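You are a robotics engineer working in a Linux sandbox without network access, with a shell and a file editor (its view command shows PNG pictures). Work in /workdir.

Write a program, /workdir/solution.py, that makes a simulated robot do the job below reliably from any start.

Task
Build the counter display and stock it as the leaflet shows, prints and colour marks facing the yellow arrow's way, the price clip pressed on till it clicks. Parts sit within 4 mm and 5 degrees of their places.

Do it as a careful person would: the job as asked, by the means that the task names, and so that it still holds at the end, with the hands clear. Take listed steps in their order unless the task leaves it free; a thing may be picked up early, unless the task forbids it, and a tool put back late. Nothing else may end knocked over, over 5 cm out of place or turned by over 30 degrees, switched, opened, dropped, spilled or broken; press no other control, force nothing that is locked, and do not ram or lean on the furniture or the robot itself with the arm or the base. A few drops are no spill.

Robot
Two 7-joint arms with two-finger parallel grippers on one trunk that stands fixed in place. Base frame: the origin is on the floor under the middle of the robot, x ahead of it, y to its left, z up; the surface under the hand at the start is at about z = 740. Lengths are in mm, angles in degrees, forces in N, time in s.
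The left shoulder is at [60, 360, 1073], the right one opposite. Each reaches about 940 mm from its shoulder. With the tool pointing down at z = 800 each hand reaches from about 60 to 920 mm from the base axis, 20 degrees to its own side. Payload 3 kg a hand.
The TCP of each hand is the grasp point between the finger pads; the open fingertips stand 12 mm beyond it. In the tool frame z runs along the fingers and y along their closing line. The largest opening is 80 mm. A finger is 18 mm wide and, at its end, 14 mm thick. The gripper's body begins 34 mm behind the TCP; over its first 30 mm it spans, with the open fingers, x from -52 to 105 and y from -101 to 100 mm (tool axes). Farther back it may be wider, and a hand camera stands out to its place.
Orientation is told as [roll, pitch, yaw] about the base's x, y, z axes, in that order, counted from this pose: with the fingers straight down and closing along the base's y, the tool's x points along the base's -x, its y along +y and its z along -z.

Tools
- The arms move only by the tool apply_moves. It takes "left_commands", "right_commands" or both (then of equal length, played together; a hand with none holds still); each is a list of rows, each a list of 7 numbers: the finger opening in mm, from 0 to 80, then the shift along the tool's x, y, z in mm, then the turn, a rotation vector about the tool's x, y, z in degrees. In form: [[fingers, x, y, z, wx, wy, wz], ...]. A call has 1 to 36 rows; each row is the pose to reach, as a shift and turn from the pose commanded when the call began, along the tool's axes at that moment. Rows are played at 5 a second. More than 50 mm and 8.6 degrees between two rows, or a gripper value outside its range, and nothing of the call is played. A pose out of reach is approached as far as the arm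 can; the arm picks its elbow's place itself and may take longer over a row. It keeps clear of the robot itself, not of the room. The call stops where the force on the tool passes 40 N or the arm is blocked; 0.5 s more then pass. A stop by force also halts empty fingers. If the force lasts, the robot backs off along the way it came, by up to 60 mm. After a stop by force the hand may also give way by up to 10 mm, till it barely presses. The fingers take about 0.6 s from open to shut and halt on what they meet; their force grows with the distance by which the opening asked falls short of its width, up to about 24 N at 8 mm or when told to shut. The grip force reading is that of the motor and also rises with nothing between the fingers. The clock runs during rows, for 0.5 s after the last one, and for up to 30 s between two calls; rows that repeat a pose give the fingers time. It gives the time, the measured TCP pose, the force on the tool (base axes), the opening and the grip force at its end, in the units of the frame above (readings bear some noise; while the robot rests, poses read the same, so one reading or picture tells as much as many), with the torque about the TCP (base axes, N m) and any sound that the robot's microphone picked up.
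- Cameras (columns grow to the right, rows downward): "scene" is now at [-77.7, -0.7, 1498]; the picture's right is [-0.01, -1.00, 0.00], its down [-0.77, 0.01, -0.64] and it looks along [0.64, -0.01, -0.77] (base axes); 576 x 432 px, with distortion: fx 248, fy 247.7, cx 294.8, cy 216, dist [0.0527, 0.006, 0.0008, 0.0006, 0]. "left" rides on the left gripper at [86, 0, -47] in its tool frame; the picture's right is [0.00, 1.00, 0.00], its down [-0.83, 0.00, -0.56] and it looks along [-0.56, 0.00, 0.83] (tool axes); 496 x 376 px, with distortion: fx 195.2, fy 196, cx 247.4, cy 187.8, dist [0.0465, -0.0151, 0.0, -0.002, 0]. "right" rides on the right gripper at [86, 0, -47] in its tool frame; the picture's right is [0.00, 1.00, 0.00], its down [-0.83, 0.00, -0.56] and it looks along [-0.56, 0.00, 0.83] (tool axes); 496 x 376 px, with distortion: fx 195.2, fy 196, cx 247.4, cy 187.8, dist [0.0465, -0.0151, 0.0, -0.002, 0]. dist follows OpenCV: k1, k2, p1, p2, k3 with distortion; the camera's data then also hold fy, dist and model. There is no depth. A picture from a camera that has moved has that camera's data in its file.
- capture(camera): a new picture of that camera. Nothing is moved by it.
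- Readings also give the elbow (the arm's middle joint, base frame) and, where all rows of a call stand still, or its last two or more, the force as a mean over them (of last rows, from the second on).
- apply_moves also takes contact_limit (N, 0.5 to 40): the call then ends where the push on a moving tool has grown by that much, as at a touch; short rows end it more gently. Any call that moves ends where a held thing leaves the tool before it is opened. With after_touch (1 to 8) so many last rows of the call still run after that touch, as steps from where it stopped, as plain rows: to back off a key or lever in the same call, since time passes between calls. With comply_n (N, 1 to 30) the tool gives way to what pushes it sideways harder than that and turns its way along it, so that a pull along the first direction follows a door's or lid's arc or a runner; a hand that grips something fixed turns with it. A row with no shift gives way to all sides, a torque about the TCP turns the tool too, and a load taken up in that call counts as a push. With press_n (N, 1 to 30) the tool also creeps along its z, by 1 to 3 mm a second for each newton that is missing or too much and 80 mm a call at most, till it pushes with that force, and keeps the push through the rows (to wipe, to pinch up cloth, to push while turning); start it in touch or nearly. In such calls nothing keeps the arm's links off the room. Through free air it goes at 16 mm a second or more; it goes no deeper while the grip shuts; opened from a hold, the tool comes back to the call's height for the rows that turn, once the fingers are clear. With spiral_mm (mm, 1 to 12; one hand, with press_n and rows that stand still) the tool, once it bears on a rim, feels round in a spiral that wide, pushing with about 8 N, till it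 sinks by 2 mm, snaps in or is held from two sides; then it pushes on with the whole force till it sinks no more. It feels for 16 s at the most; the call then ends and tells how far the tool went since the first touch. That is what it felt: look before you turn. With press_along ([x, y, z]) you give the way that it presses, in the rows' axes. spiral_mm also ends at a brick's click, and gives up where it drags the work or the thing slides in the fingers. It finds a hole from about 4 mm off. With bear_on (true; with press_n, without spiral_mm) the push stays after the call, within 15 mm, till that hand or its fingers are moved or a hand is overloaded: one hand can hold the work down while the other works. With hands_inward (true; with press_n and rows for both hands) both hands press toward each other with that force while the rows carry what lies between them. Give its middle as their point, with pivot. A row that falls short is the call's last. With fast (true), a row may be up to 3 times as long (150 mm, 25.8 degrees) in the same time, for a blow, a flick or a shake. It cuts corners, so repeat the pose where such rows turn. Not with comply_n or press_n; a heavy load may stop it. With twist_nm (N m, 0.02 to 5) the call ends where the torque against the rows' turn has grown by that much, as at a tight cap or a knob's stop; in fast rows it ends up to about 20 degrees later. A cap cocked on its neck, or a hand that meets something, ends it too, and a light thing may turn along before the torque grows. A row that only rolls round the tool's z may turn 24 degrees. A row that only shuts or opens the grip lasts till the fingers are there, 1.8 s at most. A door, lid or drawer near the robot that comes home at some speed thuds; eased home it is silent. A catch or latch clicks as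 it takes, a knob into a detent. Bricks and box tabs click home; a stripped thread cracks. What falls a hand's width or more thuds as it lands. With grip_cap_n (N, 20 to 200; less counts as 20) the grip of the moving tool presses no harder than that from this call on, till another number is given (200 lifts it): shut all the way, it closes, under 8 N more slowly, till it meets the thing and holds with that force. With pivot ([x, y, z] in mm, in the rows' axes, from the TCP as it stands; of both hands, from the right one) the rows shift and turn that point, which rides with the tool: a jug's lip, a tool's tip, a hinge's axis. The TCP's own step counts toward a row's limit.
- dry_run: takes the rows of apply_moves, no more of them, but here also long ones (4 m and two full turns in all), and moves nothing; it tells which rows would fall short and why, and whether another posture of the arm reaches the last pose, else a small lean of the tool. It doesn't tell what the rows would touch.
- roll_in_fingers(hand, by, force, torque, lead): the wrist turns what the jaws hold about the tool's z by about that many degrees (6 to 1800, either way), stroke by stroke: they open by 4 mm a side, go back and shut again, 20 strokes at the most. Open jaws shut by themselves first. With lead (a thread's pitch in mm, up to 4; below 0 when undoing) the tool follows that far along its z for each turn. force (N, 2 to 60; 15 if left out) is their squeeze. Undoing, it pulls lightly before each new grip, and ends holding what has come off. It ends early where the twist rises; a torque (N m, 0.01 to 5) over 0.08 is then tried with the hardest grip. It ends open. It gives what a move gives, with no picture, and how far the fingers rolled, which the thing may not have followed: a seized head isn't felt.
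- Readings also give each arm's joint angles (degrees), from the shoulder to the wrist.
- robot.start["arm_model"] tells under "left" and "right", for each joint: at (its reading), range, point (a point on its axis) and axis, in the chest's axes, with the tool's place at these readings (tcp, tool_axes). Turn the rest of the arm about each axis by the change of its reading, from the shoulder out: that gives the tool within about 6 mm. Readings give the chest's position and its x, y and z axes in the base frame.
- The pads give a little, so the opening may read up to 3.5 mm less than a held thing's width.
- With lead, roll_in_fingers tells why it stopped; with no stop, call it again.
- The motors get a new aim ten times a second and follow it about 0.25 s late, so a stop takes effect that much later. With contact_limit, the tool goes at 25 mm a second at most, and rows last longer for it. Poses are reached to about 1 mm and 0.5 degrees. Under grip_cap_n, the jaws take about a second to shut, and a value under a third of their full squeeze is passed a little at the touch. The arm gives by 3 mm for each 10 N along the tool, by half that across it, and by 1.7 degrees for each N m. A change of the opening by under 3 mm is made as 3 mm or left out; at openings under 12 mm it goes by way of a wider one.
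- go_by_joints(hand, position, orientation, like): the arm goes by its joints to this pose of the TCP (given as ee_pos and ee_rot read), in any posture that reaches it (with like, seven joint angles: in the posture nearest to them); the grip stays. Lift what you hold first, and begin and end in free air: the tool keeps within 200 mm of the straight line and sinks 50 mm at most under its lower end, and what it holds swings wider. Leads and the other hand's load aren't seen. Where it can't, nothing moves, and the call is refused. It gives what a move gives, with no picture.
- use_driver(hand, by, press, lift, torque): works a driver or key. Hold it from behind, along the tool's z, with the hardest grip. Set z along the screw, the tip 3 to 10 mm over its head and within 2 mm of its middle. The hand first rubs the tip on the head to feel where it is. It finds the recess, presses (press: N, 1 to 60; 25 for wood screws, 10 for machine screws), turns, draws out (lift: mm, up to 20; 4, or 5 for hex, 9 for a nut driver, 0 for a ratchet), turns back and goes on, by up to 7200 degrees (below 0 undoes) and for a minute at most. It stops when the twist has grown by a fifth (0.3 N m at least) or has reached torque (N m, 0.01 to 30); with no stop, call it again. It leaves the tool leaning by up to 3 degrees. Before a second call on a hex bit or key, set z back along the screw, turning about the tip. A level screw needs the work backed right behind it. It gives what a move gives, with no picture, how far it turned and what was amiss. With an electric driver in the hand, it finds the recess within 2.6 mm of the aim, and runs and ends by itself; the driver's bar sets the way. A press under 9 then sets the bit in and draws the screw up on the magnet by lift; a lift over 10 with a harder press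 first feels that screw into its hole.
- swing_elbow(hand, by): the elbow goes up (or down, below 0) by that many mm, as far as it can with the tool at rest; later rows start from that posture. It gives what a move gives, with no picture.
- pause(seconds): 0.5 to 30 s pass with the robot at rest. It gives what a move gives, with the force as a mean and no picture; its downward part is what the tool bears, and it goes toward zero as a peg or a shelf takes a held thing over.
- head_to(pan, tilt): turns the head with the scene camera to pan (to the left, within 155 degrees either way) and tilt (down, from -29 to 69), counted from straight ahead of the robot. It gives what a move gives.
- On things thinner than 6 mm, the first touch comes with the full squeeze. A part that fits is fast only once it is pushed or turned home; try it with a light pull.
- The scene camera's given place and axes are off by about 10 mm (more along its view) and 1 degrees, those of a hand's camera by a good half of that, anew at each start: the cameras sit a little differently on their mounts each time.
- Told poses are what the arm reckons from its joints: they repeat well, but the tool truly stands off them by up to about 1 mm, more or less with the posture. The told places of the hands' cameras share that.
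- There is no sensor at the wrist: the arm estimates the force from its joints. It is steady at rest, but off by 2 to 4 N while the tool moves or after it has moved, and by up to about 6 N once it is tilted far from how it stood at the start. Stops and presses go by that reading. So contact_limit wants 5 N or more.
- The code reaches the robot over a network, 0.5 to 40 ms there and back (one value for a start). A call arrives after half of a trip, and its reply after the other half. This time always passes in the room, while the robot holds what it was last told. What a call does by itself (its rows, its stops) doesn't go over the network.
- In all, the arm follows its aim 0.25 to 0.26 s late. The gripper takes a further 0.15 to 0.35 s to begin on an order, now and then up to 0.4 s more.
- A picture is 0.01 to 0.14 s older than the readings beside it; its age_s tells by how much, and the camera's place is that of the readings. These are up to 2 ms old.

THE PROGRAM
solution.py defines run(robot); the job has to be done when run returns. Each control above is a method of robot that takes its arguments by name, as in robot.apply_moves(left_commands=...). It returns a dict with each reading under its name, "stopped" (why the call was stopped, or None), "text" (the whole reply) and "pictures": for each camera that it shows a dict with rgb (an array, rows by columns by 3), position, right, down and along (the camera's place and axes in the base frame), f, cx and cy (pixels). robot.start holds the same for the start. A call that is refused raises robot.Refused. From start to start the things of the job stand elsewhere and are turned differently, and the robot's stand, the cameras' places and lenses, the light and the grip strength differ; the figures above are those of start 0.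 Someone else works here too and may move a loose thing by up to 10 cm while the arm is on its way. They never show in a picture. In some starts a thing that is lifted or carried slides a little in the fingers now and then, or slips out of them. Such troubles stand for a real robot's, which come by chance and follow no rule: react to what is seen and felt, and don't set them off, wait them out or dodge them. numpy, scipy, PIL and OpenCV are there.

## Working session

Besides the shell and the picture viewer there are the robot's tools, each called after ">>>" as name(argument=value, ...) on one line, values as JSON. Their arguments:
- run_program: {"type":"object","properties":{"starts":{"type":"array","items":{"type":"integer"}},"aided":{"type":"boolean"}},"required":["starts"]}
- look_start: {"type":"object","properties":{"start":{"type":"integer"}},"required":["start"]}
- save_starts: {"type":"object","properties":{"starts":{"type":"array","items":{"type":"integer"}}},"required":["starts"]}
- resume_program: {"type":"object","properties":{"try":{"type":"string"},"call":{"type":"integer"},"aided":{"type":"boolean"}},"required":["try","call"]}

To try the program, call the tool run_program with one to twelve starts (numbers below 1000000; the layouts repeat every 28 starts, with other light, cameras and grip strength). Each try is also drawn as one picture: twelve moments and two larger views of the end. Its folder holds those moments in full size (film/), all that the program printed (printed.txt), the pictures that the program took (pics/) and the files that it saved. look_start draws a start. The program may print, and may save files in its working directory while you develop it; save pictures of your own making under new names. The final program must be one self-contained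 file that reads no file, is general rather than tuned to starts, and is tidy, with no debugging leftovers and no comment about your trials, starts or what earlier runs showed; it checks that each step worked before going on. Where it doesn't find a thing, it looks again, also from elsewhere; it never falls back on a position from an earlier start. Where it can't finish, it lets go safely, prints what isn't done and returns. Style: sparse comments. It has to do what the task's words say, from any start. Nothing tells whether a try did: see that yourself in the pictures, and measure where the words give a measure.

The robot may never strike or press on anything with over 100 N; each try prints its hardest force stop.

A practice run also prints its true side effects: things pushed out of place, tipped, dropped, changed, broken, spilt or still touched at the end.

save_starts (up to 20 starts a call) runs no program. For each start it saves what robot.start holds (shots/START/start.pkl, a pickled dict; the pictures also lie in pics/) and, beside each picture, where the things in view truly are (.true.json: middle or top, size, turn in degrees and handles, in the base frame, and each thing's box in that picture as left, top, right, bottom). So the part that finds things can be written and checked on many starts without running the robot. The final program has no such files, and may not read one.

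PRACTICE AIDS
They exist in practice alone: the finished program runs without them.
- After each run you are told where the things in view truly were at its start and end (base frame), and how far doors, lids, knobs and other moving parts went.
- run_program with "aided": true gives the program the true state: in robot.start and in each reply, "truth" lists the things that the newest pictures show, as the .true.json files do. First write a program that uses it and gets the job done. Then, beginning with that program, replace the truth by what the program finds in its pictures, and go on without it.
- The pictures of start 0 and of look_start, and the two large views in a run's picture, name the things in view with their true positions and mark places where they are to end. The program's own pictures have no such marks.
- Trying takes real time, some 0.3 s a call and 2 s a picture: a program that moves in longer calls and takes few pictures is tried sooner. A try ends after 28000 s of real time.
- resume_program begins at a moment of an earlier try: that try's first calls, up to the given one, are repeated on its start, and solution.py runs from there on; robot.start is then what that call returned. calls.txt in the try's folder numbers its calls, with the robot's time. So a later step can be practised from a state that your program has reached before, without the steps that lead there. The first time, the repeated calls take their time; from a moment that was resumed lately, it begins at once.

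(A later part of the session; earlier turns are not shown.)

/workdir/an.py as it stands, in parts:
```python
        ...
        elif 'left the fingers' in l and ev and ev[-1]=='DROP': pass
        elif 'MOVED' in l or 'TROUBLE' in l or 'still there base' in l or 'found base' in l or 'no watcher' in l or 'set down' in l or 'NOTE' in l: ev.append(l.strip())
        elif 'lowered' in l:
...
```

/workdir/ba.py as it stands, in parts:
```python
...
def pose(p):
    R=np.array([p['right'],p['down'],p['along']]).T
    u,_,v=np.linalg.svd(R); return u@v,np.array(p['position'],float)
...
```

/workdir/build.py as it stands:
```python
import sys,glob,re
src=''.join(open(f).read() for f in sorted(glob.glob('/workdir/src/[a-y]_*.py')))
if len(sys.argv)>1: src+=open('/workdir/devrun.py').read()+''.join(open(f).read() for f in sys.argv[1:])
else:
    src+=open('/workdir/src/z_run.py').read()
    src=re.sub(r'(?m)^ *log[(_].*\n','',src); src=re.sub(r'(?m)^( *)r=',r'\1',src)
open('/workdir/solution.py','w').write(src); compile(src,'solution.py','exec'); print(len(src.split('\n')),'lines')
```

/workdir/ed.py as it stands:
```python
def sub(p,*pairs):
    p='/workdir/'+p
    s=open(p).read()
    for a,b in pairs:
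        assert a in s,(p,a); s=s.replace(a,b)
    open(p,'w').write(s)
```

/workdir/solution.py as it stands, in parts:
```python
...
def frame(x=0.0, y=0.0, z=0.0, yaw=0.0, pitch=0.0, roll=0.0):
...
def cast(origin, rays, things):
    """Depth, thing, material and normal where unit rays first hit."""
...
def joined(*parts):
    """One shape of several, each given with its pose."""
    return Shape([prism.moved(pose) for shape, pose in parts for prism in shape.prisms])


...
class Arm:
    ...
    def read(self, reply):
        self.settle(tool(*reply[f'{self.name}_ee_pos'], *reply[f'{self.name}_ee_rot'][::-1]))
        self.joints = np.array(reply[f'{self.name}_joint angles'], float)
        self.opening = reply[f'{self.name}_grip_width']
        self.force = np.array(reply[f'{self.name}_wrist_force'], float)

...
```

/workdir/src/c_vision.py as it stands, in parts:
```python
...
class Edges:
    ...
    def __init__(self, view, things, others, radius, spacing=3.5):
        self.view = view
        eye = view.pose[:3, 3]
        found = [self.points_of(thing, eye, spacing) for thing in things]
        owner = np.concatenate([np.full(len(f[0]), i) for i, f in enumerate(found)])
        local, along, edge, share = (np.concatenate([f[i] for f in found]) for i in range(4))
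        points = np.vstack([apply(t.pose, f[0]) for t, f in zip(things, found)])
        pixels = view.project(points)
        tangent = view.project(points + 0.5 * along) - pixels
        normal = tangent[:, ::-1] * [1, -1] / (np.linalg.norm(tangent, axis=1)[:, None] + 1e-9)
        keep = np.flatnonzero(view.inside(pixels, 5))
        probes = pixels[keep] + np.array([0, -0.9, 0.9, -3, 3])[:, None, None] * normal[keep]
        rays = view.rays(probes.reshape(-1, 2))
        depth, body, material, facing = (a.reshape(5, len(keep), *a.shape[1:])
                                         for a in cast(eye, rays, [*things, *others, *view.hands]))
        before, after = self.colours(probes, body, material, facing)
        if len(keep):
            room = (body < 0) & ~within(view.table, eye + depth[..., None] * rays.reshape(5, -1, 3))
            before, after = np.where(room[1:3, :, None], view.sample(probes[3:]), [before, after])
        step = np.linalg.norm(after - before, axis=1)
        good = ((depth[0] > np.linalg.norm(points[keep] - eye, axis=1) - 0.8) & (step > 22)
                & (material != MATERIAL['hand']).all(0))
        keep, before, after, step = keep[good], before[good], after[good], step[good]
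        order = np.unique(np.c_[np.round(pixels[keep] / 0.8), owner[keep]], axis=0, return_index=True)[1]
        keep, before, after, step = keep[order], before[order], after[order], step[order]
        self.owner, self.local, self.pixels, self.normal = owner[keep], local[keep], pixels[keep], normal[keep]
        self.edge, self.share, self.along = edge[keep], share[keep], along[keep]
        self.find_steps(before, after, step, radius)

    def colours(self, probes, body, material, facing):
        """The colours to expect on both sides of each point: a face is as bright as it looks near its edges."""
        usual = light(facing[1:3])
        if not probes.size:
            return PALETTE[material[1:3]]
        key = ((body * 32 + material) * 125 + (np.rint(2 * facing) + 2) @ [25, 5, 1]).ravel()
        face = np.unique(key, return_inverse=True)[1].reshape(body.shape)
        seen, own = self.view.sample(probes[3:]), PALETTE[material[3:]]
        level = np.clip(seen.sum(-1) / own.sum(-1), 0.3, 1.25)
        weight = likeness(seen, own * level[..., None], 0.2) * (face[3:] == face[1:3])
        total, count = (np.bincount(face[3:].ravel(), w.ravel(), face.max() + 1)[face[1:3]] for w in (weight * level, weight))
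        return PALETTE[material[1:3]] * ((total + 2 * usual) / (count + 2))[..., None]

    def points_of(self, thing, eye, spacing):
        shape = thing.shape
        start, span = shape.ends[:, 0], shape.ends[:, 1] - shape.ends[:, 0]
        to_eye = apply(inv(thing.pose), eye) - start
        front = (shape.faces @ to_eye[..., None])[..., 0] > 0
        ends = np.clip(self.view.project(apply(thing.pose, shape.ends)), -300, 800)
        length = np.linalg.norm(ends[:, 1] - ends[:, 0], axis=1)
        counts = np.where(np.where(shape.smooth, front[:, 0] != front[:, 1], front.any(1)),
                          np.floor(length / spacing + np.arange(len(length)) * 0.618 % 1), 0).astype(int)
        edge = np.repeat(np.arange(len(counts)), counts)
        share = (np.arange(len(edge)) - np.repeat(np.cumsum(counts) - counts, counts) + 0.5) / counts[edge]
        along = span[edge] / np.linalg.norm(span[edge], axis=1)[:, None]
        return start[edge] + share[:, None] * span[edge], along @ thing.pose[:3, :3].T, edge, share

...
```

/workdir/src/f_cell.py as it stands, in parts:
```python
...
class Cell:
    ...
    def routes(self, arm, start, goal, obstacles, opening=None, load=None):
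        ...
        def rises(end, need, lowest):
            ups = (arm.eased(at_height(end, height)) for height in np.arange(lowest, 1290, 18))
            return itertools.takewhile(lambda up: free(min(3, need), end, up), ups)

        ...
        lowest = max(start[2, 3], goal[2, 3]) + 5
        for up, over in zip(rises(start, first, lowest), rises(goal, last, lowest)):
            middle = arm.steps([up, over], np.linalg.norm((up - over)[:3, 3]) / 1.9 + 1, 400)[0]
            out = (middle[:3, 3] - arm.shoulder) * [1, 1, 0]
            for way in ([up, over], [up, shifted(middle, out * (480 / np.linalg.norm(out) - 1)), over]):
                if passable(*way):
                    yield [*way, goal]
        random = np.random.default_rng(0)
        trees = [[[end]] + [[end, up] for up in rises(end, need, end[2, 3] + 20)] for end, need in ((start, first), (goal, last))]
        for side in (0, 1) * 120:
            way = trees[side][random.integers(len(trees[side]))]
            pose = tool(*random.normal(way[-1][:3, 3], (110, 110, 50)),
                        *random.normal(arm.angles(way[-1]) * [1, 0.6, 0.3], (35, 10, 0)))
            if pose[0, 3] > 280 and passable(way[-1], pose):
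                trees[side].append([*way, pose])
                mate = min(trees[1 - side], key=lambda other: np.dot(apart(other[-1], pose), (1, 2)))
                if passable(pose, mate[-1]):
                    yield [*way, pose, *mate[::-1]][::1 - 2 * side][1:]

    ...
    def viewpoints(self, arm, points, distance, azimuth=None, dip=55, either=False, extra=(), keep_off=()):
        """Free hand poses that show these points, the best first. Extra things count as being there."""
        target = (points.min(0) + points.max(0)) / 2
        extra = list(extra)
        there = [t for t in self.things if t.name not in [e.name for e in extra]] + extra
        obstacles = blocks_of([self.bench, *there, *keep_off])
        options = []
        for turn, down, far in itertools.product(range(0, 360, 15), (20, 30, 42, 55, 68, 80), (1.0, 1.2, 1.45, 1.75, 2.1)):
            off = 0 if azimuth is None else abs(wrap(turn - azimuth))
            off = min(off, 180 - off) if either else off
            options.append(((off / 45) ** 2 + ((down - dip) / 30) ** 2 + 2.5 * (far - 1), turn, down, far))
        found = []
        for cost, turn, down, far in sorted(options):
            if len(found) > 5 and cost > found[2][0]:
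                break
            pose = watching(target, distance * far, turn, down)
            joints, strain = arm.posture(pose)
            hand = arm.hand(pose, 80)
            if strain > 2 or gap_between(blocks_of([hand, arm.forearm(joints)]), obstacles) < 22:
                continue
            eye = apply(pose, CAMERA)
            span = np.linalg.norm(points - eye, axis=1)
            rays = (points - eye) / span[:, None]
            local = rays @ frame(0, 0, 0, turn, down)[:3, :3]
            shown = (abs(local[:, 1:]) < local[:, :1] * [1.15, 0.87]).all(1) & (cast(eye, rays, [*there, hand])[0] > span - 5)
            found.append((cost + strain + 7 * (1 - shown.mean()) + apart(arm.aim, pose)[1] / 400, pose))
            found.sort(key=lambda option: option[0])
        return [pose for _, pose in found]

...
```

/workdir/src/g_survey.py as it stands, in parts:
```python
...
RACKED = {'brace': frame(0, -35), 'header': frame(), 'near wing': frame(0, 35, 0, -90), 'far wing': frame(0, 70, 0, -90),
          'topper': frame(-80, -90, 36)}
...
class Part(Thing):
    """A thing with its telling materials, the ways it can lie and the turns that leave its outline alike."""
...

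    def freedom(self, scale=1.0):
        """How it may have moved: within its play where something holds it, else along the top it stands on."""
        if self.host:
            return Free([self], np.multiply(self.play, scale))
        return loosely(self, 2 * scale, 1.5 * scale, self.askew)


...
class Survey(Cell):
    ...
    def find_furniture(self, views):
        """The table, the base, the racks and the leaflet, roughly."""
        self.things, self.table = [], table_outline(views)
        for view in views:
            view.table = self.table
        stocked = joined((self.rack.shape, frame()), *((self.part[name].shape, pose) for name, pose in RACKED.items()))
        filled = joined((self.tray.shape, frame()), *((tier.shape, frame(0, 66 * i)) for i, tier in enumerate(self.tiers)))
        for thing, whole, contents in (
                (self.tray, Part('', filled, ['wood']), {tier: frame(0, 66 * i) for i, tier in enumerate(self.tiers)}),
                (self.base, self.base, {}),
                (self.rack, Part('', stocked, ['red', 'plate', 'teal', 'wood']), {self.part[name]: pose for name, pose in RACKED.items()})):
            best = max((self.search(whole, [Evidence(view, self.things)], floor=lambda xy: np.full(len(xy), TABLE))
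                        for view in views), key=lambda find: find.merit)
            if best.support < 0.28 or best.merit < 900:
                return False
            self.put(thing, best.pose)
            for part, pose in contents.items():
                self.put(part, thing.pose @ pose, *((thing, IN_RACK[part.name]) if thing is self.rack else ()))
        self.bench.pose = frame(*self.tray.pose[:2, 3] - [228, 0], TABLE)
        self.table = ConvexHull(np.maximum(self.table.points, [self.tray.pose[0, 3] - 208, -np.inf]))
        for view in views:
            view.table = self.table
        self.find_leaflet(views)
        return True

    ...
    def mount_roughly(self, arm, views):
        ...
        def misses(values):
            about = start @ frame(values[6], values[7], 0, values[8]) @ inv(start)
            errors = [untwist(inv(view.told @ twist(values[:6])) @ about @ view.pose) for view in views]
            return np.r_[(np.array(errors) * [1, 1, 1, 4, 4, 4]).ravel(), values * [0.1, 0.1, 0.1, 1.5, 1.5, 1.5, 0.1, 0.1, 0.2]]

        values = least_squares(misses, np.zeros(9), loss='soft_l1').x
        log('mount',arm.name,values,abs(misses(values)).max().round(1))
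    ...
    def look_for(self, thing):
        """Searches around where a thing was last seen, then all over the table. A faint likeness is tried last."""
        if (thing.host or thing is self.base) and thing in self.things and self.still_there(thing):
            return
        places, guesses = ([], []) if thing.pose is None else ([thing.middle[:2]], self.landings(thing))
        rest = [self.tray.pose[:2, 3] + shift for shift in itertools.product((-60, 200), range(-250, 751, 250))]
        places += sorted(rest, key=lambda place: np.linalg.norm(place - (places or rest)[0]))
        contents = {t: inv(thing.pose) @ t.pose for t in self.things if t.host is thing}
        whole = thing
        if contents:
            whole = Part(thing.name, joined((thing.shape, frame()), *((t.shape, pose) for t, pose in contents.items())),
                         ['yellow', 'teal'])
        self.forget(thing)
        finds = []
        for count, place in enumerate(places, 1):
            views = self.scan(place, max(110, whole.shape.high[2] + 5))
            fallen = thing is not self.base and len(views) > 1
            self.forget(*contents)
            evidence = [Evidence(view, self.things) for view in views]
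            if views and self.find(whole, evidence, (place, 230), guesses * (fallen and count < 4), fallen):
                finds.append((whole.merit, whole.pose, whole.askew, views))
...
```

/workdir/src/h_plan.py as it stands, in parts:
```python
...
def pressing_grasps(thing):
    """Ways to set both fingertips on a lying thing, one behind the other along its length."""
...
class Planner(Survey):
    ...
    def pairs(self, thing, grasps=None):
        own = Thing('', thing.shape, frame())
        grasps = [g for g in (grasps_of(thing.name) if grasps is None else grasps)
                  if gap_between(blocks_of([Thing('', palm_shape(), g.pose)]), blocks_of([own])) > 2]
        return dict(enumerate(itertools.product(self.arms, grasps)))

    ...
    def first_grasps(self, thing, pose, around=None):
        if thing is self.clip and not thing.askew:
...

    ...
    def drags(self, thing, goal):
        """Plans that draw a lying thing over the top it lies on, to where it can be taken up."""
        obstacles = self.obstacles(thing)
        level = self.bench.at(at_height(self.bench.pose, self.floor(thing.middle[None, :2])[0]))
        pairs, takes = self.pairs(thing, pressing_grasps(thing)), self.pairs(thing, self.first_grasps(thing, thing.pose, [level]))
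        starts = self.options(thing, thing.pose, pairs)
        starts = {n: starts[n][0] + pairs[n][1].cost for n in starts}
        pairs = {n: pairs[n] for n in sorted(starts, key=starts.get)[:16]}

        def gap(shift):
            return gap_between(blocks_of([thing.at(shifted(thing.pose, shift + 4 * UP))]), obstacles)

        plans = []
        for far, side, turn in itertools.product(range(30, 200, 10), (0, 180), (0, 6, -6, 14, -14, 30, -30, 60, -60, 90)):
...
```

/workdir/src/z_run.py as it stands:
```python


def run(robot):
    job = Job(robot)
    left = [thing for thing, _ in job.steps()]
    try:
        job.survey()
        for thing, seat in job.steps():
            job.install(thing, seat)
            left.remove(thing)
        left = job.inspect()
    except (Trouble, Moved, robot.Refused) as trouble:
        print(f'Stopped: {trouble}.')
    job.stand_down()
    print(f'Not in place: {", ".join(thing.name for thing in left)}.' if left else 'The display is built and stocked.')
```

```bash
cd /workdir && rm -rf src_bak3 && cp -r src src_bak3 && python - <<'E'
from ed import sub
sub('src/c_vision.py',
("        self.edge, self.share, self.along = edge[keep], share[keep], along[keep]\n","        self.along = along[keep]\n"),
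("        local, along, edge, share = (np.concatenate([f[i] for f in found]) for i in range(4))\n","        local, along = map(np.vstack, zip(*found))\n"),
("along @ thing.pose[:3, :3].T, edge, share","along @ thing.pose[:3, :3].T"),
("        total, count = (np.bincount(face[3:].ravel(), w.ravel(), face.max() + 1)[face[1:3]] for w in (weight * level, weight))\n",
"        total, count = (np.bincount(face[3:].ravel(), w.ravel(), face.max() + 1)[face[1:3]]\n                        for w in (weight * level, weight))\n"))
sub('src/f_cell.py',
("        trees = [[[end]] + [[end, up] for up in rises(end, need, end[2, 3] + 20)] for end, need in ((start, first), (goal, last))]\n",
"        trees = [[[end]] + [[end, up] for up in rises(end, need, end[2, 3] + 20)]\n                 for end, need in ((start, first), (goal, last))]\n"),
("            shown = (abs(local[:, 1:]) < local[:, :1] * [1.15, 0.87]).all(1) & (cast(eye, rays, [*there, hand])[0] > span - 5)\n",
"            shown = (abs(local[:, 1:]) < local[:, :1] * [1.15, 0.87]).all(1)\n            shown &= cast(eye, rays, [*there, hand])[0] > span - 5\n"))
sub('src/g_survey.py',
("""        stocked = joined((self.rack.shape, frame()), *((self.part[name].shape, pose) for name, pose in RACKED.items()))
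        filled = joined((self.tray.shape, frame()), *((tier.shape, frame(0, 66 * i)) for i, tier in enumerate(self.tiers)))
        for thing, whole, contents in (
                (self.tray, Part('', filled, ['wood']), {tier: frame(0, 66 * i) for i, tier in enumerate(self.tiers)}),
                (self.base, self.base, {}),
                (self.rack, Part('', stocked, ['red', 'plate', 'teal', 'wood']), {self.part[name]: pose for name, pose in RACKED.items()})):
""","""        tiers = {tier: frame(0, 66 * i) for i, tier in enumerate(self.tiers)}
        cards = {self.part[name]: pose for name, pose in RACKED.items()}
        for thing, contents, keys in ((self.tray, tiers, ['wood']), (self.base, {}, []),
                                      (self.rack, cards, ['red', 'plate', 'teal', 'wood'])):
            whole = thing.holding(contents, keys)
"""),
("""        whole = thing
        if contents:
            whole = Part(thing.name, joined((thing.shape, frame()), *((t.shape, pose) for t, pose in contents.items())),
                         ['yellow', 'teal'])
""","""        whole = thing.holding(contents, ['yellow', 'teal'])
"""),
('''    def freedom(self, scale=1.0):''','''    def holding(self, contents, keys):
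        """This part and the things in it, each given with its pose in it, as one."""
        if not contents:
            return self
        return Part('', joined((self.shape, frame()), *((t.shape, pose) for t, pose in contents.items())), keys)

    def freedom(self, scale=1.0):'''),
("            return np.r_[(np.array(errors) * [1, 1, 1, 4, 4, 4]).ravel(), values * [0.1, 0.1, 0.1, 1.5, 1.5, 1.5, 0.1, 0.1, 0.2]]\n",
"            return np.r_[(np.array(errors) * [1, 1, 1, 4, 4, 4]).ravel(),\n                         values * [0.1, 0.1, 0.1, 1.5, 1.5, 1.5, 0.1, 0.1, 0.2]]\n"))
sub('src/h_plan.py',
("        pairs, takes = self.pairs(thing, pressing_grasps(thing)), self.pairs(thing, self.first_grasps(thing, thing.pose, [level]))\n",
"        pairs = self.pairs(thing, pressing_grasps(thing))\n        takes = self.pairs(thing, self.first_grasps(thing, thing.pose, [level]))\n"))
s=open('an.py').read().replace("'found base' in l","'found base' in l or 'found  ' in l"); open('an.py','w').write(s)
E
python build.py && python lint.py && awk 'length>120' solution.py | wc -l; grep -n "^ *#" solution.py | grep -v -- "-----"
```

```text
2601 lines
attrs never read set()
[]
22
1081:            # The pose commanded is not told, so it is tracked, and in free air drawn toward the pose measured.
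2142:        # The jaws centre and square what they hold, and squash what is hollow.
2260:            # A long part that was held up at one end is tried again with only that end moved.
```

>>> run_program(starts=[115,116])

```text
start 115: the program ran to its end; ended at 1076 s after 672 calls; force stops 0; side effects: none; picture: runs/041_start115/film.png
truly, at the start (base frame, mm): display base middle [432.0, 21.0, 758.0], turned -90.0 degrees; stepped wing middle [416.0, 392.0, 849.0], turned -83.0 degrees; stepped wing middle [420.0, 358.0, 849.0], turned -83.0 degrees; back brace middle [427.0, 288.0, 777.0], turned 7.0 degrees; header card middle [423.0, 323.0, 799.0], turned 7.0 degrees; round topper middle [354.0, 224.0, 785.0], turned 7.0 degrees; lip balm tier middle [512.0, -260.0, 762.0], turned -90.0 degrees; lip balm carton middle [318.0, -260.0, 785.0], turned -90.0 degrees; lip balm carton middle [318.0, -148.0, 785.0], turned -90.0 degrees; lip balm carton middle [364.0, -460.0, 751.0], turned 173.0 degrees; serum tier middle [578.0, -260.0, 762.0], turned -90.0 degrees; serum bottle middle [318.0, -316.0, 788.0], turned -90.0 degrees; serum bottle middle [376.0, -293.0, 788.0], turned -90.0 degrees; serum bottle middle [318.0, -204.0, 788.0], turned -90.0 degrees; cream tier middle [446.0, -260.0, 762.0], turned -90.0 degrees; cream carton middle [289.0, -433.0, 782.0], turned 84.0 degrees
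truly, at the end (base frame, mm): display base middle [434.0, 24.0, 758.0], turned -89.0 degrees; stepped wing middle [449.0, -87.0, 844.0], turned -89.0 degrees; stepped wing middle [445.0, 135.0, 844.0], turned -89.0 degrees; back brace middle [529.0, 25.0, 812.0], turned -89.0 degrees; header card middle [510.0, 25.0, 942.0], turned -89.0 degrees; round topper middle [511.0, -50.0, 990.0], turned -89.0 degrees; lip balm tier middle [378.0, 24.0, 793.0], turned -89.0 degrees; lip balm carton middle [376.0, 90.0, 822.0], turned -89.0 degrees; lip balm carton middle [377.0, 24.0, 822.0], turned -89.0 degrees; lip balm carton middle [379.0, -42.0, 822.0], turned -89.0 degrees; serum tier middle [427.0, 25.0, 829.0], turned -89.0 degrees; serum bottle middle [426.0, 90.0, 861.0], turned 96.0 degrees; serum bottle middle [426.0, 25.0, 861.0], turned 78.0 degrees; serum bottle middle [427.0, -41.0, 861.0], turned -10.0 degrees; cream tier middle [476.0, 25.0, 865.0], turned -89.0 degrees; cream carton middle [475.0, 91.0, 900.0], turned -89.0 degrees
The display is built and stocked.

start 116: the program ran to its end; ended at 1070 s after 663 calls; force stops 0; side effects: none; picture: runs/041_start116/film.png
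truly, at the start (base frame, mm): display base middle [543.0, 72.0, 758.0], turned -92.0 degrees; stepped wing middle [499.0, 441.0, 849.0], turned -89.0 degrees; stepped wing middle [500.0, 406.0, 849.0], turned -89.0 degrees; back brace middle [500.0, 336.0, 777.0], turned 1.0 degrees; header card middle [500.0, 371.0, 799.0], turned 1.0 degrees; round topper middle [420.0, 280.0, 785.0], turned 1.0 degrees; lip balm tier middle [612.0, -210.0, 762.0], turned -90.0 degrees; lip balm carton middle [418.0, -210.0, 785.0], turned -90.0 degrees; lip balm carton middle [418.0, -98.0, 785.0], turned -90.0 degrees; lip balm carton middle [418.0, -322.0, 785.0], turned -90.0 degrees; serum tier middle [678.0, -210.0, 762.0], turned -90.0 degrees; serum bottle middle [418.0, -266.0, 788.0], turned -90.0 degrees; serum bottle middle [476.0, -243.0, 788.0], turned -90.0 degrees; serum bottle middle [418.0, -154.0, 788.0], turned -90.0 degrees; cream tier middle [546.0, -210.0, 762.0], turned -90.0 degrees; cream carton middle [505.0, -378.0, 782.0], turned -31.0 degrees
truly, at the end (base frame, mm): display base middle [545.0, 74.0, 758.0], turned -92.0 degrees; stepped wing middle [554.0, -38.0, 844.0], turned -92.0 degrees; stepped wing middle [560.0, 185.0, 844.0], turned -92.0 degrees; back brace middle [640.0, 71.0, 812.0], turned -92.0 degrees; header card middle [620.0, 72.0, 942.0], turned -92.0 degrees; round topper middle [618.0, -2.0, 990.0], turned -92.0 degrees; lip balm tier middle [488.0, 76.0, 793.0], turned -92.0 degrees; lip balm carton middle [490.0, 142.0, 822.0], turned -92.0 degrees; lip balm carton middle [488.0, 76.0, 822.0], turned -92.0 degrees; lip balm carton middle [486.0, 9.0, 822.0], turned -92.0 degrees; serum tier middle [537.0, 74.0, 829.0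], turned -92.0 degrees; serum bottle middle [539.0, 140.0, 861.0], turned 113.0 degrees; serum bottle middle [537.0, 74.0, 861.0], turned 92.0 degrees; serum bottle middle [535.0, 8.0, 861.0], turned 20.0 degrees; cream tier middle [586.0, 72.0, 865.0], turned -92.0 degrees; cream carton middle [589.0, 138.0, 900.0], turned -92.0 degrees
Looking again, as the header is not where it was.
The display is built and stocked.
```

```bash
cd /workdir; ls; wc -l solution.py; cp solution.py /tmp/sol_before.py; python build.py; cmp solution.py /tmp/sol_before.py && echo same; python lint.py; cat cfg.py
```

```text
an.py
ba.py
base0.py
build.py
cal0.pkl
cfg.py
cross_all.txt
dev.py
devrun.py
devstate.py
ed.py
fallen.py
final_try1.py
kin.py
kk.sh
last.py
layouts.txt
lg.sh
lint.py
meas.py
o0.txt
o1.txt
o2.txt
pics
runs
shots
solution.py
src
src_bak1
src_bak2
src_bak3
start0
t1.pkl
t1.py
t10.py
t11.py
t12.py
t13.py
t14.py
t15.py
t16.py
t17.py
t18.py
t19.py
t2.py
t20.py
t21.py
t22.py
t23.py
t24.py
t25.py
t26.py
t27.py
t28.py
t29.py
t3.py
t30.py
t31.py
t32.py
t33.py
t34.py
t35.py
t36.py
t37.py
t38.py
t39.py
t4.py
t40.py
t41.py
t42.py
t43.py
t44.py
t45.py
t46.py
t47.py
t5.py
t6.py
t7.py
t8.py
t9.py
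tools.py
v
why.py
x1.py
x2.py
x3.py
x4.py
x5.py
xb.py
xd.py
xs.py
2600 solution.py
2601 lines
same
attrs never read set()
[]
RESUME=None; STOP=99; SEED=3; DROP=()
```

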